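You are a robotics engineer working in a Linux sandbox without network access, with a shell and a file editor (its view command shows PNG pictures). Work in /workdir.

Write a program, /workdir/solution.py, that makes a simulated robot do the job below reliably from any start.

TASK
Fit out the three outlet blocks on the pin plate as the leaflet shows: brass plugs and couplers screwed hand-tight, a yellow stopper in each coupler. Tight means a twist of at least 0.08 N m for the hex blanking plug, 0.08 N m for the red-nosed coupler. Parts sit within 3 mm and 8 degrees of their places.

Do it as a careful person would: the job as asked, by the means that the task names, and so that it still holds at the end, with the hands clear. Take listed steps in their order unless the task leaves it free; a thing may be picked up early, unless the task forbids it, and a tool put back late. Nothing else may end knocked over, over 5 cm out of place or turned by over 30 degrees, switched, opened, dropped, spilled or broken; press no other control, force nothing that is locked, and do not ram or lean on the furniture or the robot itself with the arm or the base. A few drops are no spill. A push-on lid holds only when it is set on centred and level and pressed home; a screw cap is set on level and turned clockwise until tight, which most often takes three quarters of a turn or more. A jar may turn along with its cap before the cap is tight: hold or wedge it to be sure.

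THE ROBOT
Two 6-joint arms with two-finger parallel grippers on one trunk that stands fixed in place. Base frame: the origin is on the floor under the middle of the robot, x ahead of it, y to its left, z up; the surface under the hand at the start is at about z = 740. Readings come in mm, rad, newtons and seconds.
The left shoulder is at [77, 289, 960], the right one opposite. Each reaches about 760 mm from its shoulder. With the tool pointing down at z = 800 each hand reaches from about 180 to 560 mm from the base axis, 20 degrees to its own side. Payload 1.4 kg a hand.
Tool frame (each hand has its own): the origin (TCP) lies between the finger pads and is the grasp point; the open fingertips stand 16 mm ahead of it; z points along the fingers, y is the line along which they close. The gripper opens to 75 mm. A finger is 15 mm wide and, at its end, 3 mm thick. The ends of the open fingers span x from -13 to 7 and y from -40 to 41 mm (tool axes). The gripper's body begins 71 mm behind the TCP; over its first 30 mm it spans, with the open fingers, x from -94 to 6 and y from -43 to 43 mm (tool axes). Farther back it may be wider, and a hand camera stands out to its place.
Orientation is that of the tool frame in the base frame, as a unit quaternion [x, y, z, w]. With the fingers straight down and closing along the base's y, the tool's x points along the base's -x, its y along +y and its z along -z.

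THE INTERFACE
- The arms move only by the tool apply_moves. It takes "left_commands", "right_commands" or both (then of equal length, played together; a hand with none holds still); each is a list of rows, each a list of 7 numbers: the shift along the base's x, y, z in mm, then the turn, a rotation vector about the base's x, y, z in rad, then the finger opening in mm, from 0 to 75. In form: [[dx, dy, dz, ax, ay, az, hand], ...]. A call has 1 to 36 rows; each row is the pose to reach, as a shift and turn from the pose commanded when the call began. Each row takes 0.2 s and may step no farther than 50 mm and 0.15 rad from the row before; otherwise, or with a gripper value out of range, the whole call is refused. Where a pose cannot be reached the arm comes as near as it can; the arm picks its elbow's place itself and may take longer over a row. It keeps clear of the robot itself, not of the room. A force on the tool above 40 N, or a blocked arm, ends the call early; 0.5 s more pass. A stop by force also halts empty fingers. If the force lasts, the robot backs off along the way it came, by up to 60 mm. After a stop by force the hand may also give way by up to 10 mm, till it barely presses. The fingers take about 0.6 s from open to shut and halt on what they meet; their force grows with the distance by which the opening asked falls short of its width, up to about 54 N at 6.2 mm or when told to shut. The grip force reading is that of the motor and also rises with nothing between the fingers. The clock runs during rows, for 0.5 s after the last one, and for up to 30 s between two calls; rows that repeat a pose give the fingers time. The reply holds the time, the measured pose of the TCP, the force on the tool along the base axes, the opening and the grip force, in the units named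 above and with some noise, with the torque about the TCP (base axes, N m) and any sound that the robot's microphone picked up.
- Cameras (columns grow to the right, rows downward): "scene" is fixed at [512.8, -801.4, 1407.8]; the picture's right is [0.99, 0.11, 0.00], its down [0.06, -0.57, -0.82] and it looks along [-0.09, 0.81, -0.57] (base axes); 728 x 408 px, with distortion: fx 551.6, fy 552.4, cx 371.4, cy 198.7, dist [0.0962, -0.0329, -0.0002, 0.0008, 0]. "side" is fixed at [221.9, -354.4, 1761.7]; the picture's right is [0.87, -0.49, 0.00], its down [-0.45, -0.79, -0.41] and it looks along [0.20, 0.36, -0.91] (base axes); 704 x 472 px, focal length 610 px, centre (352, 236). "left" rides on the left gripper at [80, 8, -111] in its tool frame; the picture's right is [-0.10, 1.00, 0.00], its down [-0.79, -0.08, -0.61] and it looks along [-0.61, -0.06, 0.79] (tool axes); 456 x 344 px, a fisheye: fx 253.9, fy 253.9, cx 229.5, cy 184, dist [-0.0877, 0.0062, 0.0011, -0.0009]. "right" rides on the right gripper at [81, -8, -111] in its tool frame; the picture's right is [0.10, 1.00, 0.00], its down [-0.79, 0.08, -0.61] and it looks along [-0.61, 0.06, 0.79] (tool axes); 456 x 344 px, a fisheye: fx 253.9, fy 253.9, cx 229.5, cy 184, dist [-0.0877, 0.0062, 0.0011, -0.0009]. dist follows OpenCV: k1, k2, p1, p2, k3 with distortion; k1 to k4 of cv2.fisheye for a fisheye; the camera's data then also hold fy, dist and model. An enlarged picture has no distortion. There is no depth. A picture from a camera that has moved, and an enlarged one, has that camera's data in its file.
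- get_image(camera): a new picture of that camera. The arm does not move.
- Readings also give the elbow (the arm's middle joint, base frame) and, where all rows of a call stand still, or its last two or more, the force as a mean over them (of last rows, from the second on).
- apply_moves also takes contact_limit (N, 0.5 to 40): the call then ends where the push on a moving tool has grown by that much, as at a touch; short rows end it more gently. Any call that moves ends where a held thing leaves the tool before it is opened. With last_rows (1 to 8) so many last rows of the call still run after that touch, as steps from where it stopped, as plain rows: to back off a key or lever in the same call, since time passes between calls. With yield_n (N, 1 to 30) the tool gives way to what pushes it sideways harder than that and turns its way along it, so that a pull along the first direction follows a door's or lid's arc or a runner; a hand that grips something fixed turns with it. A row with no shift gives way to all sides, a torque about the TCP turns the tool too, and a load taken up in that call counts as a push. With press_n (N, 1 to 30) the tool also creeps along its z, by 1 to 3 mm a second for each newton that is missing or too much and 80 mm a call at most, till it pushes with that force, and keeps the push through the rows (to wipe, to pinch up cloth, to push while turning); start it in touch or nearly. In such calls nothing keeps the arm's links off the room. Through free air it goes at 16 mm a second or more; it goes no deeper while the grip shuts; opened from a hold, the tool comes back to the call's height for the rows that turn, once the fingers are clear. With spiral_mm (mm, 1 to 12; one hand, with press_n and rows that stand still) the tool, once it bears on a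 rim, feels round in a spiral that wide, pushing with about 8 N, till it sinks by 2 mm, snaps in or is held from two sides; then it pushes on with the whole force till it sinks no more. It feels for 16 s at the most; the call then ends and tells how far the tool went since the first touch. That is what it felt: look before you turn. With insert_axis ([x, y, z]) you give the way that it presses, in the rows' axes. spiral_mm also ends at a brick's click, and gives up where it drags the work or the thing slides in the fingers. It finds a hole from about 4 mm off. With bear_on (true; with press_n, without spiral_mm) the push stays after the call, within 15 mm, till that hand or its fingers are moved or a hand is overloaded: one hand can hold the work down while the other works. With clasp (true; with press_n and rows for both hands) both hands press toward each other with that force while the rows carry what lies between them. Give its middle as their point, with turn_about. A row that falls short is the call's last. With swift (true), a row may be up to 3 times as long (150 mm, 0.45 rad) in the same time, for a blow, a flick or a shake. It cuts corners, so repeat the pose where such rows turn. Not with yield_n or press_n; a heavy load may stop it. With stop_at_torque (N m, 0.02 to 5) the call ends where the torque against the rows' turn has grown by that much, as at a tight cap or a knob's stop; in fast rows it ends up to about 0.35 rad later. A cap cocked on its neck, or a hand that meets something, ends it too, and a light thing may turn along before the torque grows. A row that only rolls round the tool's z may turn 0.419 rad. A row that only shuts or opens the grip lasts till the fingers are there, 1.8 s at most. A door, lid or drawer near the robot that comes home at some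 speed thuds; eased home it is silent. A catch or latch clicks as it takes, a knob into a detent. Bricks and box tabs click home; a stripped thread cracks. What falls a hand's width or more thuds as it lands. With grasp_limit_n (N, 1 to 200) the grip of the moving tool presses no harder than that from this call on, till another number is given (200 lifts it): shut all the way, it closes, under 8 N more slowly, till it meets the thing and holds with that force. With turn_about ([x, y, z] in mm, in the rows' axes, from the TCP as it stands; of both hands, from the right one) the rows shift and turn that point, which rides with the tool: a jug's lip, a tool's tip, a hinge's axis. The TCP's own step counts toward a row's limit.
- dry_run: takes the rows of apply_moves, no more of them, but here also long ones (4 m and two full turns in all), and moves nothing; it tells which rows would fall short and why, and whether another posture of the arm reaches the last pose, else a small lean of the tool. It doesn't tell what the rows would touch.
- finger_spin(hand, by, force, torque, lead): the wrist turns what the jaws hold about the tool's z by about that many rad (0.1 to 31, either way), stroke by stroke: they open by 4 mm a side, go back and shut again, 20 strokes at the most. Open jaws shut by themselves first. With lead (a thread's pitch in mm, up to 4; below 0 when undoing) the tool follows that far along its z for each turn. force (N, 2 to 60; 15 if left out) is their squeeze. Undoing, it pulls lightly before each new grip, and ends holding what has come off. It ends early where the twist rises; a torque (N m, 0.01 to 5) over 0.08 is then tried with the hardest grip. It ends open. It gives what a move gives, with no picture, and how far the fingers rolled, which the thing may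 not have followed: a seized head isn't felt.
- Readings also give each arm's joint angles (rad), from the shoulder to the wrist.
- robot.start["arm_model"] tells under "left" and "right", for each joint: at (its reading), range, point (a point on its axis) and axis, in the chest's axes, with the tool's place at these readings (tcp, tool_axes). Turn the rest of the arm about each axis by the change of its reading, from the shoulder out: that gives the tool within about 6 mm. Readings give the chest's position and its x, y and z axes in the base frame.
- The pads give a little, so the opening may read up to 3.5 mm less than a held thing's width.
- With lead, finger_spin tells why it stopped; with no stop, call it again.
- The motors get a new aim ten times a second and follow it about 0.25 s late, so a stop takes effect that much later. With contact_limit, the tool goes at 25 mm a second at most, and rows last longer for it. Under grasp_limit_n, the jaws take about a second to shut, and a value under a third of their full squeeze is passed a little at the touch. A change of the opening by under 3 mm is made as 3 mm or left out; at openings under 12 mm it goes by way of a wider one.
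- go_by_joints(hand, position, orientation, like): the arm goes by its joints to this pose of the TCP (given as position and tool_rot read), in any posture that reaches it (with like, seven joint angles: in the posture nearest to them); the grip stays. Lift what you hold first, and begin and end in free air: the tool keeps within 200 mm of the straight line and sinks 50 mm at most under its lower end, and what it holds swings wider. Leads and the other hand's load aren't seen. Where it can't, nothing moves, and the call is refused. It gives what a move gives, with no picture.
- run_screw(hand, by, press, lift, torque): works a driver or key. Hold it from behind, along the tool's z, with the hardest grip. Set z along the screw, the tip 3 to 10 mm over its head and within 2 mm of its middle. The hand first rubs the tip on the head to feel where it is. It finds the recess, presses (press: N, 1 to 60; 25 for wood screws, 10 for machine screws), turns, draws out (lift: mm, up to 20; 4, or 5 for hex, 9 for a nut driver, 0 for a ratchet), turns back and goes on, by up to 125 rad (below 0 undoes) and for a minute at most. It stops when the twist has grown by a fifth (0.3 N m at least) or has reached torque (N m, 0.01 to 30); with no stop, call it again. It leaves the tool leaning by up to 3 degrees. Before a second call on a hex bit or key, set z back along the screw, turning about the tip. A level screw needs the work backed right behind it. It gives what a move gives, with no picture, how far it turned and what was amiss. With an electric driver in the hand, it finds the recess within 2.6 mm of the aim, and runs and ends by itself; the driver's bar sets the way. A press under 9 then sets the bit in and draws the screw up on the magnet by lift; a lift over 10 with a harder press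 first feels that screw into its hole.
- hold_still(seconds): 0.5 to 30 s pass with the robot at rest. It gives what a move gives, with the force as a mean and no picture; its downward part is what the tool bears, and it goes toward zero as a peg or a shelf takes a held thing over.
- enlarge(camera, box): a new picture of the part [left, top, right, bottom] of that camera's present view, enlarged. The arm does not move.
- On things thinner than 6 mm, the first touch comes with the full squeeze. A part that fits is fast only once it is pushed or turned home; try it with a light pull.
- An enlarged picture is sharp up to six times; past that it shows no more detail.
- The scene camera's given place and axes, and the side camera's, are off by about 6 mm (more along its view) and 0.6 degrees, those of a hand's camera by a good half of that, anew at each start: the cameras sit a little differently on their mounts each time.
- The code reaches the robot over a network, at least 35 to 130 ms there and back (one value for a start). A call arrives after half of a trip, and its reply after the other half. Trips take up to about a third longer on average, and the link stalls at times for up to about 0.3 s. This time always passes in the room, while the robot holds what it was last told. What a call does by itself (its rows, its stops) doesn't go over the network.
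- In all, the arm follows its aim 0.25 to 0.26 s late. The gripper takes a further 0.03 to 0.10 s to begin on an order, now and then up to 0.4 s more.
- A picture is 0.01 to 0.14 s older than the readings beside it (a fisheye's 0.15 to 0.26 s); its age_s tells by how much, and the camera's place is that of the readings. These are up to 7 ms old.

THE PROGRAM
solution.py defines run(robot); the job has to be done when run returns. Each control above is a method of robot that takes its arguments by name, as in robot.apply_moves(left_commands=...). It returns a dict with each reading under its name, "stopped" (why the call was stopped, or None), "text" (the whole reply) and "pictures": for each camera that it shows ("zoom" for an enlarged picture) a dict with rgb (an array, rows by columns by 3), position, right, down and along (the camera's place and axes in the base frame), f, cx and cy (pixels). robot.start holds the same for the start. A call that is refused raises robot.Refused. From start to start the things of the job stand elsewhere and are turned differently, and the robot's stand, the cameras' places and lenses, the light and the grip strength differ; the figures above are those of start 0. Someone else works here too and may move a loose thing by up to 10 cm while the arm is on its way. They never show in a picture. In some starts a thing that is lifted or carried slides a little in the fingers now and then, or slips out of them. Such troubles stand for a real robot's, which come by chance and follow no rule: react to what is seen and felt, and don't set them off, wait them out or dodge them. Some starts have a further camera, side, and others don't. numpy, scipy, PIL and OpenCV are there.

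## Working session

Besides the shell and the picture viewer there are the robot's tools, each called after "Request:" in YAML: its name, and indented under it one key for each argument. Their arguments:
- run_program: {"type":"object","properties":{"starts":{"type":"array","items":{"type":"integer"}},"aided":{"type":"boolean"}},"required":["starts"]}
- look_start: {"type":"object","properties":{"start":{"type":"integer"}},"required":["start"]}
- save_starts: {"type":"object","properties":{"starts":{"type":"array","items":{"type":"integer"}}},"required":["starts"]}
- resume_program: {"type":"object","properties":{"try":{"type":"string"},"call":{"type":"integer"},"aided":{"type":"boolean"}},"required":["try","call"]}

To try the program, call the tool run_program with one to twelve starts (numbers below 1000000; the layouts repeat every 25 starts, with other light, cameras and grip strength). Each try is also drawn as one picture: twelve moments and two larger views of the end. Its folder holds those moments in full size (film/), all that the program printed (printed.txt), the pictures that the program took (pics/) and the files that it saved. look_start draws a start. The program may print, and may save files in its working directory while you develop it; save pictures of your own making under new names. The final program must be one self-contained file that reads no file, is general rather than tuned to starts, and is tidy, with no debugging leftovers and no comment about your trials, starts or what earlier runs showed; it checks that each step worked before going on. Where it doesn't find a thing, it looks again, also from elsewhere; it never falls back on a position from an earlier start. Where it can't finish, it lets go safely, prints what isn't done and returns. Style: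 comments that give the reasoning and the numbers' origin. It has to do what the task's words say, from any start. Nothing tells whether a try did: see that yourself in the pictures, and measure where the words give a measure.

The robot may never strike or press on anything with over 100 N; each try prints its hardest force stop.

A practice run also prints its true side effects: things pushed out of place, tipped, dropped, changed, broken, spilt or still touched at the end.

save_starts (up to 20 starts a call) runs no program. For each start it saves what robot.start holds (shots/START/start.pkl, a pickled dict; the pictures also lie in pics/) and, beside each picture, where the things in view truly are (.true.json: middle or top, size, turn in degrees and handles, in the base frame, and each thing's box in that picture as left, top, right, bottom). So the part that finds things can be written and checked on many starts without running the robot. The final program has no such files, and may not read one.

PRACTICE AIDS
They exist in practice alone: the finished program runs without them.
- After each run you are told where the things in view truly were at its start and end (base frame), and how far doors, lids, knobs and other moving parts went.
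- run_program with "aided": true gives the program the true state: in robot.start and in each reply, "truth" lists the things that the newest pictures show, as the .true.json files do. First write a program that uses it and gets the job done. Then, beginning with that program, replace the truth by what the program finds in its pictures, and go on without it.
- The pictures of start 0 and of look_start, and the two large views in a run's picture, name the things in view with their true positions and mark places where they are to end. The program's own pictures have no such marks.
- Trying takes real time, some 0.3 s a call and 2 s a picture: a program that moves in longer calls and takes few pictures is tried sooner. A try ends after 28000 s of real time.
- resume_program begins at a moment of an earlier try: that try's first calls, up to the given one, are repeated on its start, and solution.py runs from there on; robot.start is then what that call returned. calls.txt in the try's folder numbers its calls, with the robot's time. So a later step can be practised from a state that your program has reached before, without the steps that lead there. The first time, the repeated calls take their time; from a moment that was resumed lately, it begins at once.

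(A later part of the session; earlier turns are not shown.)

```bash
cd /workdir; ls dev dev/src; wc -l dev/src/*.py dev/*.py; cat dev/src/10_geometry.py dev/src/20_pictures.py
```

```text
dev:
a1.py
a10.py
a2.py
a3.py
a4.py
a5.py
a6.py
a7.py
a8.py
a9.py
all.py
b1.py
b2.py
b3.py
b4.py
b5.py
b6.py
b7.py
b8.py
b9.py
ba.py
build.py
e1.py
e10.py
e11.py
e12.py
e2.py
e3.py
e4.py
e5.py
e6.py
e7.py
e8.py
e9.py
hooks.py
k.py
kin0.py
lathe.py
lib.py
m0.py
mont.py
src
t1.py
t2.py
tab.py
v0.py
xhelp.py
zv.py

dev/src:
10_geometry.py
20_pictures.py
30_bench.py
35_shapes.py
40_arm.py
   135 dev/src/10_geometry.py
   178 dev/src/20_pictures.py
    68 dev/src/30_bench.py
    88 dev/src/35_shapes.py
   279 dev/src/40_arm.py
    20 dev/a1.py
    20 dev/a10.py
    18 dev/a2.py
    33 dev/a3.py
    31 dev/a4.py
    62 dev/a5.py
    26 dev/a6.py
    31 dev/a7.py
    60 dev/a8.py
    46 dev/a9.py
   748 dev/all.py
    14 dev/b1.py
    17 dev/b2.py
    19 dev/b3.py
    10 dev/b4.py
    12 dev/b5.py
    24 dev/b6.py
    11 dev/b7.py
    10 dev/b8.py
    22 dev/b9.py
    35 dev/ba.py
     8 dev/build.py
    51 dev/e1.py
    21 dev/e10.py
    26 dev/e11.py
    46 dev/e12.py
    47 dev/e2.py
    21 dev/e3.py
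    20 dev/e4.py
    37 dev/e5.py
     9 dev/e6.py
    27 dev/e7.py
    21 dev/e8.py
    15 dev/e9.py
     7 dev/hooks.py
    56 dev/k.py
    32 dev/kin0.py
    17 dev/lathe.py
    23 dev/lib.py
    19 dev/m0.py
     9 dev/mont.py
    11 dev/t1.py
    13 dev/t2.py
    12 dev/tab.py
    79 dev/v0.py
   120 dev/xhelp.py
     5 dev/zv.py
  2769 total
import cv2
import numpy as np
from scipy.spatial.transform import Rotation

# ---------------------------------------------------------------- geometry
# Lengths are in mm and angles in rad. Poses are 4x4 matrices; functions that take them also take stacks of them.

DEG = np.pi / 180
X, Y, Z = np.eye(3)


def unit(v):
    return v / (np.linalg.norm(v, axis=-1, keepdims=True) + 1e-12)


def rot(vector):
    vector = np.asarray(vector, float)
    return cv2.Rodrigues(vector)[0] if vector.ndim == 1 else Rotation.from_rotvec(vector).as_matrix()


def rotvec(R):
    return Rotation.from_matrix(R).as_rotvec()


def pose(R=np.eye(3), p=(0, 0, 0)):
    R, p = np.asarray(R, float), np.asarray(p, float)
    T = np.zeros(np.broadcast_shapes(R.shape[:-2], p.shape[:-1]) + (4, 4))
    T[..., :3, :3], T[..., :3, 3], T[..., 3, 3] = R, p, 1
    return T


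def inv(T):
    R = np.swapaxes(T[..., :3, :3], -1, -2)
    return pose(R, -(R @ T[..., :3, 3:])[..., 0])


def apply(T, points):
    return np.asarray(points, float) @ np.swapaxes(T[..., :3, :3], -1, -2) + (T[..., None, :3, 3] if T.ndim > 2 else T[:3, 3])


def shifted(T, by):
    return pose(p=by) @ T


def turned(T, vector, about):
    """T turned by a rotation vector about a point."""
    R = rot(vector)
    return pose(R, about - R @ about) @ T


def step(x):
    """The small motion x = (shift, rotation vector) as a pose."""
    return pose(rot(x[3:]), x[:3])


def gap(A, B):
    """The x for which A @ step(x) = B."""
    D = inv(A) @ B
    return np.r_[D[:3, 3], rotvec(D[:3, :3])]


def blend(A, B, share):
    return A @ step(gap(A, B) * share)


def wrap(angle, period=2 * np.pi):
    return (angle + period / 2) % period - period / 2


def heading(v):
    return np.arctan2(v[..., 1], v[..., 0])


def tool_turn(yaw, lean=0.0, cant=0.0):
    """Fingers down, pointing towards `yaw` by `lean` (the camera's side sinks), then canted about the tool's x."""
    yaw, lean, cant = (np.asarray(a, float)[..., None] for a in np.broadcast_arrays(yaw, lean, cant))
    return rot(yaw * Z) @ rot(-lean * Y) @ rot(cant * X) @ np.diag([-1.0, 1, -1])


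def slopes(function, x, steps):
    """The value of a vector function and its Jacobian by differences."""
    value = function(x)
    return value, np.array([(function(x + d) - value) / d.sum() for d in np.diag(steps)]).T


class Trouble(Exception):
    """A step did not work."""


# ---------------------------------------------------------------- kinematics
# Link lengths as robot.start["arm_model"] gives them. The joint that the readings list third is fixed and left out.
# The elbow's lower limit is raised from the model's: at 0.24 rad the arm is straight.

SIDE = {"left": 1, "right": -1}
UPPER_ARM, FOREARM, FOREARM_KINK, WRIST_LINK = 264.0, np.hypot(60, 245), np.arctan2(60, 245), 74.0
WRIST_IN_TOOL = np.array([-44.0, 0, -166.3])
JOINT_LOW = np.array([-2.58, -1.53, 0.48, -1.53, 0.04, -2.05])
JOINT_HIGH = np.array([3.01, 2.05, 3.05, 1.53, 3.10, 2.05])


def shoulder(side):
    return np.array([60.0, 300 * side, 960])


def forward(side, q):
    """The tool's pose at the joint angles q."""
    pitch = np.cumsum(q[1:4])
    angles, lengths = pitch - [0, FOREARM_KINK, 0], np.array([UPPER_ARM, FOREARM, WRIST_LINK])
    swing = rot(-side * q[0] * Z)
    R = swing @ rot(pitch[2] * Y) @ rot(side * (np.pi / 2 - q[4]) * X) @ rot(-side * q[5] * Z)
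    wrist = shoulder(side) + swing @ [20 + lengths @ np.sin(angles), 0, lengths @ np.cos(angles)]
    return pose(R, wrist - R @ WRIST_IN_TOOL)


def inverse(side, T):
    """Joint angles for tool poses, elbow up. Beyond reach, the elbow comes out under its limit."""
    x, z = T[..., :3, 0], T[..., :3, 2]
    wrist = T[..., :3, 3] + T[..., :3, :3] @ WRIST_IN_TOOL - shoulder(side)
    swing = heading(wrist)
    out = np.stack([np.cos(swing), np.sin(swing), 0 * swing], -1)
    pitch = np.arctan2((z * out).sum(-1), z[..., 2]) % (2 * np.pi)
    sideways = np.arccos(np.clip(-side * (z * np.cross(Z, out)).sum(-1), -1, 1))
    unrolled = out * np.cos(pitch)[..., None] - Z * np.sin(pitch)[..., None]
    roll = -side * np.arctan2((x * np.cross(z, unrolled)).sum(-1), (x * unrolled).sum(-1))
    r = np.hypot(wrist[..., 0], wrist[..., 1]) - 20 - WRIST_LINK * np.sin(pitch)
    h = wrist[..., 2] - WRIST_LINK * np.cos(pitch)
    bend = np.arccos(np.clip((r * r + h * h - UPPER_ARM ** 2 - FOREARM ** 2) / (2 * UPPER_ARM * FOREARM), -1, 1))
    lift = np.arctan2(r, h) - np.arctan2(FOREARM * np.sin(bend), UPPER_ARM + FOREARM * np.cos(bend))
    elbow = bend + FOREARM_KINK
    return np.stack([-side * swing, lift, elbow, pitch - lift - elbow, sideways, roll], -1)


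def joint_room(q):
    """How far the nearest joint is from its limit."""
    return np.minimum(q - JOINT_LOW, JOINT_HIGH - q).min(-1)


# ---------------------------------------------------------------- pictures and edge fitting
# Colours are handled as logarithms: the step between two materials is then the same under any exposure or cast.

def shade(rgb):
    return np.log(np.asarray(rgb, np.float32) + 8)


class Picture:
    """One picture of a hand camera, with the camera's pose `eye` in the frame in which things are sought."""

    RIM = 0.89  # the fisheye's image circle, in focal lengths

    def __init__(self, data, eye):
        self.rgb = np.ascontiguousarray(data["rgb"], np.uint8)
        self.size = np.array(self.rgb.shape[1::-1])
        self.focal = np.array([data["f"], data.get("fy", data["f"])], float)
        self.centre = np.array([data["cx"], data["cy"]]) - 0.5  # given from a pixel's corner, used from its middle
        self.warp = np.r_[data["dist"][3::-1], 1] if data.get("model") == "fisheye" else None
        self.eye = eye
        self.shades = shade(cv2.GaussianBlur(self.rgb.astype(np.float32), (0, 0), 0.6))
        self.clear = np.ones(self.rgb.shape[:2], np.uint8)
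        self.clear[[0, 1, -2, -1]] = self.clear[:, [0, 1, -2, -1]] = 0
        if self.warp is not None:
            v, u = np.indices(self.clear.shape)
            self.clear[np.hypot(u - self.centre[0], v - self.centre[1]) > self.RIM * self.focal[0]] = 0

    def pixels(self, points):
        """Where points, given in the camera's frame, show."""
        if self.warp is None:
            return points[..., :2] / np.maximum(points[..., 2:], 1e-2) * self.focal + self.centre
        aside = np.hypot(points[..., 0], points[..., 1]) + 1e-9
        angle = np.minimum(np.arctan2(aside, points[..., 2]), 1.5)
        return points[..., :2] * (angle * np.polyval(self.warp, angle ** 2) / aside)[..., None] * self.focal + self.centre

    def project(self, points):
        return self.pixels((points - self.eye[:3, 3]) @ self.eye[:3, :3])

    def rays(self, pixels):
        flat = (np.asarray(pixels, float) - self.centre) / self.focal
        if self.warp is not None:
            angle = bent = np.linalg.norm(flat, axis=-1, keepdims=True) + 1e-9
            for _ in range(8):
                angle = bent / np.polyval(self.warp, angle ** 2)
            flat = flat * np.tan(angle) / bent
        return unit(np.concatenate([flat, np.ones_like(flat[..., :1])], -1)) @ self.eye[:3, :3].T

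    def at_height(self, pixels, z):
        rays = self.rays(pixels)
        return self.eye[:3, 3] + rays * (z - self.eye[2, 3]) / np.minimum(rays[..., 2:], -1e-3)

    def scale(self, point):
        """Pixels per mm at a point."""
        return self.focal[0] / np.linalg.norm(point - self.eye[:3, 3])

    def hide(self, points):
        """Leaves out what the convex body with these points (camera's frame) covers."""
        outline = cv2.convexHull(np.clip(self.pixels(points[points[:, 2] > 5]), -3000, 3000).astype(np.int32))
        cv2.fillConvexPoly(self.clear, outline, 0)

    def sees(self, pixels):
        return sample(self.clear, pixels, cv2.INTER_NEAREST, cv2.BORDER_CONSTANT) > 0


def sample(image, pixels, method=cv2.INTER_LINEAR, border=cv2.BORDER_REPLICATE):
    flat = np.clip(pixels, -1e4, 1e4).astype(np.float32).reshape(-1, 2)
    padded = np.concatenate([flat, np.zeros((1024 - len(flat) % 1024, 2), np.float32)]).reshape(-1, 1024, 2)
    values = cv2.remap(image, padded, None, method, borderMode=border)
    return values.reshape(-1, *image.shape[2:])[:len(flat)].reshape(pixels.shape[:-1] + image.shape[2:])


# A model's edges are rows of: a point, the edge's direction, a direction that points outwards, and the step in
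# shade from inside to outside. A step of zero stands for any step, as round a shiny thing.

def edges(points, along, outwards, colour_step=(0, 0, 0)):
    return np.concatenate(np.broadcast_arrays(np.atleast_2d(points), along, outwards, colour_step), -1).astype(float)


def line_edges(a, b, outwards, spacing, colour_step=(0, 0, 0)):
    a, b = np.asarray(a, float), np.asarray(b, float)
    count = max(2, int(np.linalg.norm(b - a) / spacing))
    return edges(a + (b - a) * (np.arange(count)[:, None] + 0.5) / count, unit(b - a), outwards, colour_step)


def ring(angles):
    return np.stack([np.cos(angles), np.sin(angles), 0 * angles], -1)


def circle_edges(centre, radius, count, colour_step=(0, 0, 0)):
    outwards = ring(np.arange(count) * 2 * np.pi / count)
    return edges(centre + radius * outwards, np.cross(Z, outwards), outwards, colour_step)


def moved_edges(T, rows):
    R = T[:3, :3].T
    return np.c_[apply(T, rows[:, :3]), rows[:, 3:6] @ R, rows[:, 6:9] @ R, rows[:, 9:]]


def across(picture, rows):
    """The pixels of edges given in the camera's frame, and their outward normals in the picture."""
    pixels = picture.pixels(rows[..., :3])
    along = picture.pixels(rows[..., :3] + 0.1 * rows[..., 3:6]) - pixels
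    outwards = picture.pixels(rows[..., :3] + 0.1 * rows[..., 6:9]) - pixels
    normals = unit(along[..., ::-1] * [1, -1])
    return pixels, normals * np.where((normals * outwards).sum(-1, keepdims=True) < 0, -1, 1)


# Shadows change brightness alone, so it counts for a quarter of a change in hue.
HUE = np.eye(3, dtype=np.float32) - 0.25
SHINY_STEP = 0.10  # the weakest step round a metal part that is well above the grain of wood and camera


def find_edges(picture, pixels, normals, colour_steps, reach):
    """Seeks each edge up to `reach` pixels along its normal. Gives which were found and how far off."""
    offsets = np.arange(-reach - 2, reach + 2.1, 0.5)
    lines = pixels[:, None] + offsets[:, None] * normals[:, None]
    shades = sample(picture.shades, lines)
    change = shades[:, 6:] - shades[:, :-6]
    wanted = colour_steps @ HUE
    size = np.linalg.norm(wanted, axis=1, keepdims=True)
    alike = ((change @ HUE) * unit(wanted)[:, None]).sum(2)
    coloured = np.minimum(alike / (size + 1e-6), 1.5) * (alike > 0.7 * np.linalg.norm(change @ HUE, axis=2))
    shiny = np.sqrt(np.linalg.norm(change, axis=2) / SHINY_STEP) * 0.22
    strength = np.where(size > 0, coloured, shiny) * picture.sees(lines[:, 3:-3])
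    best = (strength * (1 - 0.3 * (offsets[3:-3] / reach) ** 2)).argmax(1)
    row = np.arange(len(best))
    found = (strength[row, best] > 0.22) & (best > 1) & (best < strength.shape[1] - 2)
    # The fine place is the centre of the slope in plain intensity; in the logarithm it lies to the dark side.
    near = np.clip(best[:, None] + np.arange(-1, 8), 0, len(offsets) - 1)
    values = np.exp(shades[row[:, None], near])
    rise = values[:, -2:].mean(1) - values[:, :2].mean(1)
    weights = np.maximum((np.diff(values, axis=1) * rise[:, None]).sum(2), 0) ** 2 + 1e-9
    return found, ((offsets[near[:, :-1]] + 0.25) * weights).sum(1) / weights.sum(1)


class Fit:
    """Lays a model's edges on the pictures.

    `outline(eye)` gives the edges that show from a point in the model's frame. The model starts at the pose `guess`;
    the columns of `freedom` are the motions (see `step`) open to it, each of one standard deviation. `reaches` are
    the search widths in pixels, from coarse to fine. The result is `pose`, its `spread` (a covariance), and the `count`
    and `share` of the edges in view that lie on one in the picture.
    """

    def __init__(self, pictures, outline, guess, freedom, reaches, noise=0.5):
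        u = np.zeros(freedom.shape[1])
        for reach in reaches:
            self.pose = guess @ step(freedom @ u)
            matches, in_view = [], 0
            for picture in pictures:
                seen_from = inv(picture.eye) @ self.pose
                rows = outline(inv(seen_from)[:3, 3])
                pixels, normals = across(picture, moved_edges(seen_from, rows))
                visible = picture.sees(pixels) & (apply(seen_from, rows[:, :3])[:, 2] > 20)
                rows, pixels, normals = rows[visible], pixels[visible], normals[visible]
                found, offsets = find_edges(picture, pixels, normals, rows[:, 9:], reach)
                matches.append((picture, inv(picture.eye) @ guess, rows[found, :3],
                                (pixels + offsets[:, None] * normals)[found], normals[found]))
                in_view += len(rows)

            def misses(u):
                motion = step(freedom @ u)
                return np.concatenate([((picture.pixels(apply(T @ motion, points)) - targets) * normals).sum(1)
                                       for picture, T, points, targets, normals in matches])

            miss, J = slopes(misses, u, np.full(len(u), 1e-3))
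            sigma, change = max(noise, (reach - 1.5) / 3), np.zeros(len(u))
            for width in (2 * sigma, 1.4 * sigma, sigma, sigma, sigma, sigma):
                weights = 1 / (1 + ((miss + J @ change) / width) ** 2) ** 2 / width ** 2
                information = J.T @ (J * weights[:, None]) + np.eye(len(u))
                change = -np.linalg.solve(information, J.T @ (weights * miss) + u)
            u, miss = u + change, miss + J @ change
        self.pose = guess @ step(freedom @ u)
        self.spread = freedom @ np.linalg.solve(information, freedom.T)
        self.surprise = np.linalg.norm(u)
        self.count = int((np.abs(miss) < 2 * noise).sum())
        self.share = self.count / max(in_view, 1)
```

```bash
cd /workdir; cat dev/src/30_bench.py dev/src/35_shapes.py
```

```text
# ---------------------------------------------------------------- the bench
# All work is done in the board's frame: the origin is under the middle of the green board, x points from the plate's
# yellow stripe across the plate, z is the height over the floor. The sizes were measured in enlarged pictures.

TABLE_TOP, BOARD_TOP, RACK_TOP, PLATE_TOP = 740.0, 752.0, 758.0, 764.0
BOARD = (-150, 150, -330, 330)  # x from, x to, y from, y to
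RACK = (-115, 115, -310, -150)
PLATE = (-13.3, 96.7, -135, 135)
STRIPE = (-11.1, -2.1, -130, 130)
RACK_HOLES = [(np.array([x, y, RACK_TOP]), radius) for x, radius in ((-85, 6.3), (0, 8.75), (85, 8.5))
              for y in (-175, -230, -285)]
SEATS = [pose(p=(49.9, y, PLATE_TOP - 0.5)) for y in (-85, 0, 85)]  # where the blocks go: between the two pins of a pair

GREEN, WOOD, PALE_WOOD, SLATE, YELLOW, METAL, HOLLOW = shade(
    [[135, 148, 118], [205, 155, 90], [225, 185, 125], [72, 78, 84], [235, 195, 50], [200, 195, 185], [45, 42, 38]])


def slab_edges(extent, low, high, eye, spacing, colour_step, rounding=(0, 0)):
    """A slab's outline: the lower edge of the sides that face the eye, else the upper. Rounding draws them in."""
    x0, x1, y0, y1 = extent
    corners = np.array([[x0, y0, 0], [x1, y0, 0], [x1, y1, 0], [x0, y1, 0]], float)
    rows = []
    for a, b in zip(corners, np.roll(corners, -1, 0)):
        outwards = np.cross(unit(b - a), Z)
        z, inset = (low, rounding[0]) if (eye - a) @ outwards > 0 else (high, rounding[1])
        side = line_edges(a + z * Z, b + z * Z, outwards, spacing, colour_step)
        normal = unit(np.cross(b - a, eye - side[0, :3]))
        side[:, :3] -= inset * normal * np.sign(normal @ outwards)
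        rows.append(side)
    return np.concatenate(rows)


def bench_edges(eye):
    rows = [slab_edges(BOARD, TABLE_TOP, BOARD_TOP, eye, 8, WOOD - GREEN),
            slab_edges(RACK, BOARD_TOP, RACK_TOP, eye, 6, GREEN - PALE_WOOD, (0.5, -0.2)),
            slab_edges(PLATE, BOARD_TOP, PLATE_TOP, eye, 5, GREEN - SLATE, (1.2, 0.45)),
            slab_edges(STRIPE, PLATE_TOP + 0.2, PLATE_TOP + 0.2, eye, 4, SLATE - YELLOW)]
    for centre, radius in RACK_HOLES:
        # Only the near rim of a hole borders on the green below it; the far one borders on its wall.
        rim = circle_edges(centre, radius, 14, PALE_WOOD - GREEN + 0.5)
        rows.append(rim[rim[:, 6:9] @ unit(eye - centre) > 0])
    return np.concatenate(rows)


def yellowness(shades):
    return np.minimum(shades[..., 0], shades[..., 1]) - shades[..., 2]


def board_guesses(picture):
    """Poses of the board, in the picture's frame, that put its stripe on a long yellow streak with slate beside it."""
    blur = cv2.GaussianBlur(picture.shades, (0, 0), 6)
    streaks = (yellowness(picture.shades) > yellowness(blur) + 0.25) & (picture.clear > 0)
    count, labels, stats, _ = cv2.connectedComponentsWithStats(streaks.astype(np.uint8))
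    for label in 1 + np.argsort(-stats[1:, cv2.CC_STAT_AREA])[:4]:
        points = picture.at_height(np.argwhere(labels == label)[:, ::-1], PLATE_TOP)
        middle = points.mean(0)
        along = np.linalg.svd(points - middle, full_matrices=False)[2][0]
        length = np.ptp(points @ along)
        if not 80 < length < 340:
            continue
        middle = middle + along * (np.max((points - middle) @ along) - length / 2)
        inwards = min((np.cross(along, Z), np.cross(Z, along)),
                      key=lambda way: np.median(sample(picture.shades, picture.project(points + 25 * way))))
        spare = max(0, STRIPE[3] - length / 2)
        for slide in np.unique([-spare, 0, spare]):
            yield pose(rot(heading(inwards) * Z), (middle + slide * along) * [1, 1, 0]) @ pose(p=-np.mean(STRIPE[:2]) * X)


# ---------------------------------------------------------------- the shapes of the things
# A thing's frame has its origin in the middle of the underside and z up as it is fitted. The sizes were measured in
# enlarged pictures.

# Steps in shade from a material to the usual backgrounds: wood, green, metal and the dark fingers.
SHINY, RED_EDGE, YELLOW_EDGE, BORE_EDGE = np.array([[0, 0, 0], [-0.1, 1.0, 0.8], [-0.4, -0.25, 0.8], [1.0, 0.6, 0.6]])


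class Turned:
    """A turned part. Rows of `profile` hold a height, a radius and the material from there on, from the bottom's
    middle to the top's; `flats` (height from, height to, width) mills a hexagon on it."""

    def __init__(self, profile, flats=(0, 0, 0)):
        self.heights, self.radii = np.array([row[:2] for row in profile], float).T
        self.flats, self.length, self.radius = flats, self.heights.max(), self.radii.max()
        self.section = np.zeros((int(10 * self.length) + 21, int(10 * self.radius) + 11), np.uint8)  # 0.1 mm a pixel
        cv2.fillPoly(self.section, [np.round(10 * np.c_[self.radii, self.heights + 1]).astype(np.int32)], 1)
        self.section = cv2.erode(self.section, np.ones((5, 5), np.uint8))

        angles = np.arange(48) * np.pi / 24
        radii = np.minimum(self.radii[:, None], self.milled(self.heights[:, None], angles))
        mesh = radii[..., None] * ring(angles) + self.heights[:, None, None] * Z
        around, up = np.roll(mesh, -1, 1) - mesh, np.diff(mesh, axis=0)
        normals = unit(np.cross(around[:-1] + around[1:], up))
        materials = np.broadcast_to(np.array([row[2] for row in profile[:-1]], float)[:, None], normals.shape)
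        # Every edge of the mesh: a point, its direction, and the normals, materials and inward ways of its two faces.
        rings = [mesh[1:-1] + around[1:-1] / 2, unit(around[1:-1]), normals[:-1], normals[1:],
                 materials[:-1], materials[1:], -unit(up[:-1]), unit(up[1:])]
        rows = [np.concatenate(rings, -1)[radii[1:-1].max(1) > 0].reshape(-1, 24)]
        for i, count in enumerate((np.linalg.norm(up[:, 0], axis=1) / 1.2 * (np.diff(self.heights) != 0)).astype(int)):
            for share in (np.arange(count) + 0.5) / max(count, 1):
                rows.append(np.concatenate([mesh[i] + share * up[i], unit(up[i]), np.roll(normals[i], 1, 0), normals[i],
                                            materials[i], materials[i], -unit(np.roll(around[i], 1, 0)), unit(around[i])], -1))
        self.mesh = np.concatenate(rows).reshape(-1, 8, 3).transpose(1, 0, 2)

    def milled(self, heights, angles):
        low, high, width = self.flats
        return np.where((low < heights) & (heights <= high), width / 2 / np.cos(wrap(angles, np.pi / 3)), np.inf)

    def contains(self, points):
        radii, heights = np.hypot(points[..., 0], points[..., 1]), points[..., 2]
        solid = sample(self.section, 10 * np.stack([radii, heights + 1], -1), cv2.INTER_NEAREST, cv2.BORDER_CONSTANT)
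        return (solid > 0) & (radii < self.milled(heights, heading(points)) - 0.2)

    def outline(self, eye):
        points, along, normal_a, normal_b, material_a, material_b, into_a, into_b = self.mesh
        sight = unit(eye - points)
        a, b = (normal_a * sight).sum(1) > 0, (normal_b * sight).sum(1) > 0
        plain_a, plain_b = ~material_a.any(1), ~material_b.any(1)
        border = (material_a != material_b).any(1)
        # A bend shows on metal, which mirrors something else on each side of it, but hardly on plastic.
        bend = plain_a & plain_b & ((normal_a * normal_b).sum(1) < 0.85)
        shown = np.flatnonzero((a != b) | (a & b & (border | bend)))
        shown = shown[~self.contains(points[shown, None] + sight[shown, None] * np.geomspace(0.5, 30, 12)[:, None]).any(1)]
        from_a = (a & (~b | plain_b))[shown, None]
        return np.c_[points[shown], along[shown], -np.where(from_a, into_a[shown], into_b[shown]),
                     np.where(from_a, material_a[shown], material_b[shown])]


PLUG_SHAPE = Turned([(0, 0, SHINY), (0, 7.5, SHINY), (1.0, 8.15, SHINY), (10, 8.15, SHINY), (10.01, 9.6, SHINY), (10.9, 11, SHINY),
                     (20.8, 11, SHINY), (22, 9.3, SHINY), (22, 0, SHINY)], flats=(10, 22, 19))
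COUPLER_SHAPE = Turned([(0, 0, SHINY), (0, 7.2, SHINY), (0.8, 7.9, SHINY), (9.6, 7.9, SHINY), (9.6, 9, SHINY), (21, 9, SHINY), (24.7, 8.5, SHINY), (24.7, 10, SHINY),
                        (47.2, 10, RED_EDGE), (47.21, 9.7, RED_EDGE), (49.2, 9.7, RED_EDGE), (50, 8.9, RED_EDGE), (50, 6.3, RED_EDGE), (47.2, 6.0, SHINY), (30, 6.0, SHINY), (30, 0, SHINY)])
STOPPER_SHAPE = Turned([(0, 0, YELLOW_EDGE), (0, 6, YELLOW_EDGE), (8, 6, YELLOW_EDGE), (8, 8.7, YELLOW_EDGE), (18, 8.7, YELLOW_EDGE), (19, 7.7, YELLOW_EDGE), (19, 0, YELLOW_EDGE)])


class Block:
    """An outlet block: its inlet points to -x."""

    HALF, HEIGHT = np.array([38.5, 25.64]), 26.0
    PORTS = np.array([[-20.1, 0, HEIGHT], [20.1, 0, HEIGHT]])
    HOLES = np.array([[x, y, 26] for x in (-31.75, 31.75) for y in (-19.08, 19.08)])

    def outline(self, eye):
        """The chamfers mirror one thing or another, so only the holes' far sides and the far edges are used."""
        (x, y), top = self.HALF, self.HEIGHT
        rows = [circle_edges(hole, 2.5, 16, METAL - HOLLOW) for hole in self.HOLES]
        for port in self.PORTS:
            bore = circle_edges(port - 1.1 * Z, 7.77, 40, METAL - HOLLOW)
            rows.append(bore[bore[:, 6:9] @ unit(eye - port) < 0.6])
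        box = slab_edges((-x, x, -y, y), top - 0.5, top - 0.5, eye, 2, SHINY)
        rows.append(box[((eye - box[:, :3]) * box[:, 6:9]).sum(1) < -3])
        return np.concatenate(rows)


BLOCK_SHAPE = Block()
```

```bash
cd /workdir; cat dev/src/40_arm.py
```

```text
# ---------------------------------------------------------------- an arm

OPEN = 75.0
# A finger's sections from tip to root: z, x from, x to, thickness (tool axes).
FINGER = np.array([[16, -6, 6.3, 3], [-10, -30, 6.3, 7], [-33, -51, 6.3, 15], [-44, -66, 6.3, 19], [-54, -95, 6.3, 22], [-71, -95, 6.3, 22]])
BODY = np.array([[x, y, z] for x in (-94, 7) for y in (-45, 45) for z in (-60, -101)], float)


def finger_points(opening, side, grow=0.0):
    return np.array([[x, side * (opening / 2 + y), z + grow] for z, x0, x1, thick in FINGER
                     for x in (x0 - grow, x1 + grow) for y in (-grow, thick + grow)])


def fingertip_edges(opening):
    """The fingertips' outline as the hand camera sees it: the pad's slant and end, the tip and the back."""
    rows = []
    for side in (-1, 1):
        corners = np.array([[-21, 0, -1.6], [-6, 0, 14.4], [5.8, 0, 14.4], [5.8, 1.2, 14.4], [6.2, 1.6, 14.9], [6.2, 2.7, 14.9],
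                            [6.3, 3.25, 12.4], [6.3, 6.6, -7.6]])
        corners = (corners + opening / 2 * Y) * [1, side, 1]
        for i, outwards, spacing in ((0, -side * Y, 1.5), (1, -side * Y, 1), (2, Z + X, 0.25), (4, Z + X, 0.25), (6, side * Y, 1.2)):
            rows.append(line_edges(corners[i], corners[i + 1], outwards, spacing))
    return np.concatenate(rows)


def with_midpoints(points):
    """A convex body's corners and points between them, since a fisheye bends its edges."""
    return ((points[:, None] + points[None]) / 2).reshape(-1, 3)


class Arm:
    """Moves one arm in the board's frame.

    The readings are the motors'. A Kalman filter, fed by the hand camera's pictures of the bench, keeps what
    separates them from the truth: an offset per joint, the place of the arm's foot, and a rest that belongs to
    the present posture and fades as the arm moves on.
    """

    DOUBT = np.r_[np.array([2, 3, 4, 4, 3, 3]) * DEG, 30, 30, 20, 0.7 * DEG, 0.7 * DEG, 3 * DEG]
    REST = np.r_[1.0, 1.0, 0.7, 0.25 * DEG, 0.25 * DEG, 0.2 * DEG]
    # Friction leaves each joint this far behind its aim.
    FRICTION = np.array([0.15, 0.60, 0.35, 0.30, 0.30, 0.35]) * DEG
    STIFFNESS = np.array([80, 80, 80, 10, 10, 10])  # N m for each rad that a joint is short of its aim

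    def __init__(self, robot, hand):
        self.robot, self.hand, self.side = robot, hand, SIDE[hand]
        self.q = None
        self.read(robot.start)
        lens = robot.start["pictures"][hand]
        axes = Rotation.from_matrix(np.c_[lens["right"], lens["down"], lens["along"]]).as_matrix()
        self.mount = inv(forward(self.side, self.q)) @ pose(axes, lens["position"])
        self.wide = Picture(lens, np.eye(4))
        self.foot = np.eye(4)
        self.errors = np.zeros(18)
        self.doubt = np.diag(np.r_[self.DOUBT, self.REST] ** 2)
        self.aim, self.grip = self.q.copy(), OPEN
        self.bias, self.way = np.zeros(6), np.zeros(6)
        self.load, self.lost_aim = 0.0, False

    # ---- where it is

    def read(self, reply):
        last = self.q
        turn = Rotation.from_quat(reply[self.hand + "_tool_rot"]).as_matrix()
        self.q = inverse(self.side, pose(turn, reply[self.hand + "_position"]))
        self.opening = reply[self.hand + "_grip_width"]
        self.force = np.array(reply.get(self.hand + "_mean force", reply[self.hand + "_ft_force"]))
        self.torque = np.array(reply[self.hand + "_ft_torque"])
        if last is not None:
            kept = np.exp(-np.abs(self.q - last).sum() / 0.8 - 0.03)
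            fade = np.r_[np.ones(12), np.full(6, kept)]
            self.errors *= fade
            self.doubt = self.doubt * np.outer(fade, fade) + np.diag(np.r_[np.zeros(12), (1 - kept ** 2) * self.REST ** 2])
        return reply

    def mounting(self, errors):
        pivot = pose(p=shoulder(self.side))
        return self.foot @ pivot @ step(errors[6:12]) @ inv(pivot)

    def tool_at(self, q, errors=None):
        errors = self.errors if errors is None else errors
        return self.mounting(errors) @ forward(self.side, q + errors[:6]) @ step(errors[12:])

    @property
    def tool(self):
        return self.tool_at(self.q)

    def joints_for(self, T):
        return inverse(self.side, inv(self.mounting(self.errors)) @ T @ inv(step(self.errors[12:]))) - self.errors[:6]

    # ---- looking

    def picture(self, box=None):
        if box is None:
            data = self.robot.get_image(camera=self.hand)["pictures"][self.hand]
        else:
            data = self.robot.enlarge(camera=self.hand, box=box)["pictures"]["zoom"]
        return Picture(data, self.tool @ self.mount)

    def masked(self, picture):
        for body in (BODY, finger_points(self.opening, 1, 2), finger_points(self.opening, -1, 2)):
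            picture.hide(apply(inv(self.mount), with_midpoints(body)))
        return picture

    def enlarged(self, point, radius):
        """An enlarged picture of a ball round a point, or None if that is out of view."""
        self.wide.eye = self.tool @ self.mount
        centre = self.wide.project(point)
        half = max(radius * self.wide.scale(point), 38)  # a smaller box would be enlarged beyond sharpness
        if not self.wide.sees(centre):
            return None
        box = np.r_[np.maximum(centre - half, 0), np.minimum(centre + half, self.wide.size)]
        return self.picture(box.round().astype(int).tolist())

    def locate(self, pictures, outline=bench_edges):
        """Corrects the tool's pose, and the pictures' with it, by the bench's edges in them."""
        eye = self.tool @ self.mount
        J = slopes(lambda errors: gap(eye, self.tool_at(self.q, errors) @ self.mount), self.errors, np.full(18, 1e-4))[1]
        prior = J @ self.doubt @ J.T
        # The bench is fitted in the expected camera's frame, so its motion there is the camera's, reversed.
        for picture in pictures:
            picture.eye = np.eye(4)
        pixels = 3 * np.sqrt(np.trace(prior[:3, :3]) + 200 ** 2 * np.trace(prior[3:, 3:])) * pictures[0].focal[0] / 200
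        reaches = [reach for reach in (30, 18, 10) if reach < 1.3 * pixels] + [6, 4, 3]
        fit = Fit(pictures, lambda point: moved_edges(inv(eye), outline(apply(eye, point))), np.eye(4),
                  np.linalg.cholesky(prior), reaches)
        good = fit.count >= 40 and fit.share > 0.4
        if good:
            gain = self.doubt @ J.T @ np.linalg.inv(prior)
            self.errors = self.errors + gain @ gap(fit.pose, np.eye(4))
            self.doubt = self.doubt - gain @ (prior - fit.spread) @ gain.T + np.diag(np.r_[np.zeros(12), self.REST / 6] ** 2)
        for picture in pictures:
            picture.eye = self.tool @ self.mount
        self.fit = fit
        return good

    def look(self):
        picture = self.masked(self.picture())
        return picture if self.locate([picture]) else None

    def find_fingers(self):
        """Corrects the camera's place on the hand by where the open fingertips show."""
        for picture, doubt, reaches in ((self.picture, 4, (16, 12, 8, 5, 3, 2)),
                                        (lambda: self.enlarged(apply(self.tool, 5 * Z), 52), 1, (5, 3, 3))):
            picture = picture()
            picture.eye = self.mount
            fit = Fit([picture], lambda _: fingertip_edges(self.opening), np.eye(4), doubt * np.eye(6)[:, :3], reaches)
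            if fit.share < 0.5:
                return False
            self.mount = inv(fit.pose) @ self.mount
        self.fit = fit
        return True

    def find_board(self):
        picture = self.masked(self.picture())
        # A camera that is 6 degrees off still looks at the board, so the doubt is a turn about it as well as a shift.
        fits = []
        for board in list(board_guesses(picture)):
            eye = inv(board) @ self.tool @ self.mount
            view = Picture.__new__(Picture)
            view.__dict__.update(picture.__dict__, eye=np.eye(4))
            fit = Fit([view], lambda point: moved_edges(inv(eye), bench_edges(apply(eye, point))), np.eye(4),
                      np.diag(np.r_[20, 20, 20, np.full(3, 4 * DEG)]), (30, 24, 18, 12, 8, 5, 3, 3))
            fits.append((fit.count, fit.share, eye @ inv(fit.pose)))
        if not fits:
            return False
        count, share, eye = max(fits, key=lambda fit: fit[0])
        if count < 120 or share < 0.5:
            return False
        # First the foot is set so that the tool is roughly right; the filter then shares out what is left.
        tool, read = eye @ inv(self.mount), forward(self.side, self.q)
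        turn = rot(heading((tool[:3, :3] @ read[:3, :3].T)[:, 0]) * Z)
        self.foot = pose(turn, (tool[:3, 3] - turn @ read[:3, 3]) * [1, 1, 0])
        for _ in range(4):
            now = self.tool
            J = slopes(lambda errors: gap(now, self.tool_at(self.q, errors)), self.errors, np.full(18, 1e-4))[1]
            gain = self.doubt @ J.T @ np.linalg.inv(J @ self.doubt @ J.T)
            self.errors = gain @ (gap(now, tool) + J @ self.errors)
        self.doubt = self.doubt - 0.995 * gain @ J @ self.doubt
        return self.locate([picture])

    # ---- moving

    def jacobian(self, q, point=(0, 0, 0)):
        """How a point of the tool shifts and the tool turns, in the board's axes, for each joint's turn."""
        back = self.tool_at(q)[:3, :3].T

        def state(q):
            T = self.tool_at(q)
            return np.r_[apply(T, point), cv2.Rodrigues(T[:3, :3] @ back)[0].ravel()]
        return slopes(state, q, np.full(6, 1e-4))[1]

    def strain(self, q, force, torque=(0, 0, 0), point=(0, 0, 0)):
        """How far the aims must lead the joints for the tool to exert this force (N) and torque (N m) at a point."""
        return self.jacobian(q, point).T @ np.r_[np.asarray(force) / 1000, torque] / self.STIFFNESS

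    def send(self, aims, **options):
        """Plays joint aims as rows. Gives whether they ran to their end."""
        steps = [self.aim]
        for aim in aims:
            x = gap(forward(self.side, steps[-1]), forward(self.side, aim))
            count = int(max(np.linalg.norm(x[:3]) / 46, np.linalg.norm(x[3:]) / 0.14)) + 1
            steps += list(np.linspace(steps[-1], aim, count + 1)[1:])
        for first in range(1, len(steps), 36):
            start = forward(self.side, self.aim)
            rows = [[*(T[:3, 3] - start[:3, 3]), *rotvec(T[:3, :3] @ start[:3, :3].T), self.grip]
                    for T in (forward(self.side, aim) for aim in steps[first:first + 36])]
            self.reply = self.read(self.robot.apply_moves(**{self.hand + "_commands": np.round(rows, 5).tolist()}, **options))
            self.aim = steps[first:first + 36][-1]
            if self.reply["stopped"] is not None:
                self.aim, self.lost_aim = self.q.copy(), True
                return False
        return True

    def follow(self, path, lead=None, rest=2, **options):
        """Runs through joint angles, each joint led by what friction and load keep it behind, and by `lead`."""
        aims, last = [], self.q
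        for i, q in enumerate(path):
            self.way = np.where(np.abs(q - last) > 0.02 * DEG, np.sign(q - last), self.way)
            aims.append(q + self.bias + self.way * self.FRICTION + (0 if lead is None else lead[i]))
            if self.load:
                aims[-1] += self.strain(q, self.load * Z)
            last = q
        return self.send(aims + aims[-1:] * rest, **options)

    def paced(self, path_at, speed):
        """Samples a path of joint angles over 0..1 into rows, easing in and out. Speed is in mm a row."""
        poses = [forward(self.side, path_at(share)) for share in np.linspace(0, 1, 9)]
        gaps = np.array([gap(a, b) for a, b in zip(poses, poses[1:])])
        length = 8 * np.maximum(np.linalg.norm(gaps[:, :3], axis=1), 330 * np.linalg.norm(gaps[:, 3:], axis=1)).max()
        count = int(np.ceil(1.3 * length / speed)) + 1
        t = np.arange(1, count + 1) / count
        return [path_at(share) for share in t - 0.3 * np.sin(2 * np.pi * t) / (2 * np.pi)]

    def swing(self, q, speed=34):
        start = self.q
        done = self.follow(self.paced(lambda share: start + share * (q - start), speed))
        if done and self.lost_aim:
            self.aim, self.lost_aim = self.aim - (q - self.q), False
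        elif done:
            self.bias += 0.2 * (q - self.q)
        return done

    def line(self, T, speed=15, **options):
        start = self.tool
        return self.follow(self.paced(lambda share: self.joints_for(blend(start, T, share)), speed), **options)

    def trim(self, T, point=(0, 0, 0), within=0.4, tries=6):
        """Brings a point of the tool over its place at the pose T, and the tool to T's heading.

        The big joints stick and then slip by millimetres, so the wrist alone does this. That tilts the tool by a
        third of a degree for each mm.
        """
        for _ in range(tries):
            now = self.tool
            off = np.r_[(apply(T, point) - apply(now, point))[:2], rotvec(T[:3, :3] @ now[:3, :3].T)[2]]
            if np.linalg.norm(off[:2]) < within and abs(off[2]) < within * 1.5 * DEG:
                return True
            J = self.jacobian(self.q, point)[[0, 1, 5], 3:] * [[1], [1], [30]]
            short = np.linalg.solve(J.T @ J + 25 * np.eye(3), J.T @ (off * [1, 1, 30]))
            way = np.sign(short) * (np.abs(short) * [240, 170, 38] > 0.5 * within)
            aim = self.aim.copy()
            aim[3:] += np.abs(way) * (short + (way - self.way[3:]) * 0.7 * self.FRICTION[3:])
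            self.way[3:] = np.where(way != 0, way, self.way[3:])
            self.send([aim, aim])
        return False

    def set_grip(self, opening, rows=3, **options):
        self.grip = opening
        return self.send([self.aim] * rows, **options)

    def press(self, T, force, point=(0, 0, 0), speed=2, rest=2):
        """Goes straight to T while the force that the tool exerts at a point builds up."""
        start = self.tool
        path = self.paced(lambda share: self.joints_for(blend(start, T, share)), speed)
        lead = self.strain(path[-1], force, point=point)
        return self.follow(path + path[-1:] * 3, [0 * lead] * len(path) + [lead / 3, 2 * lead / 3, lead], rest)
```

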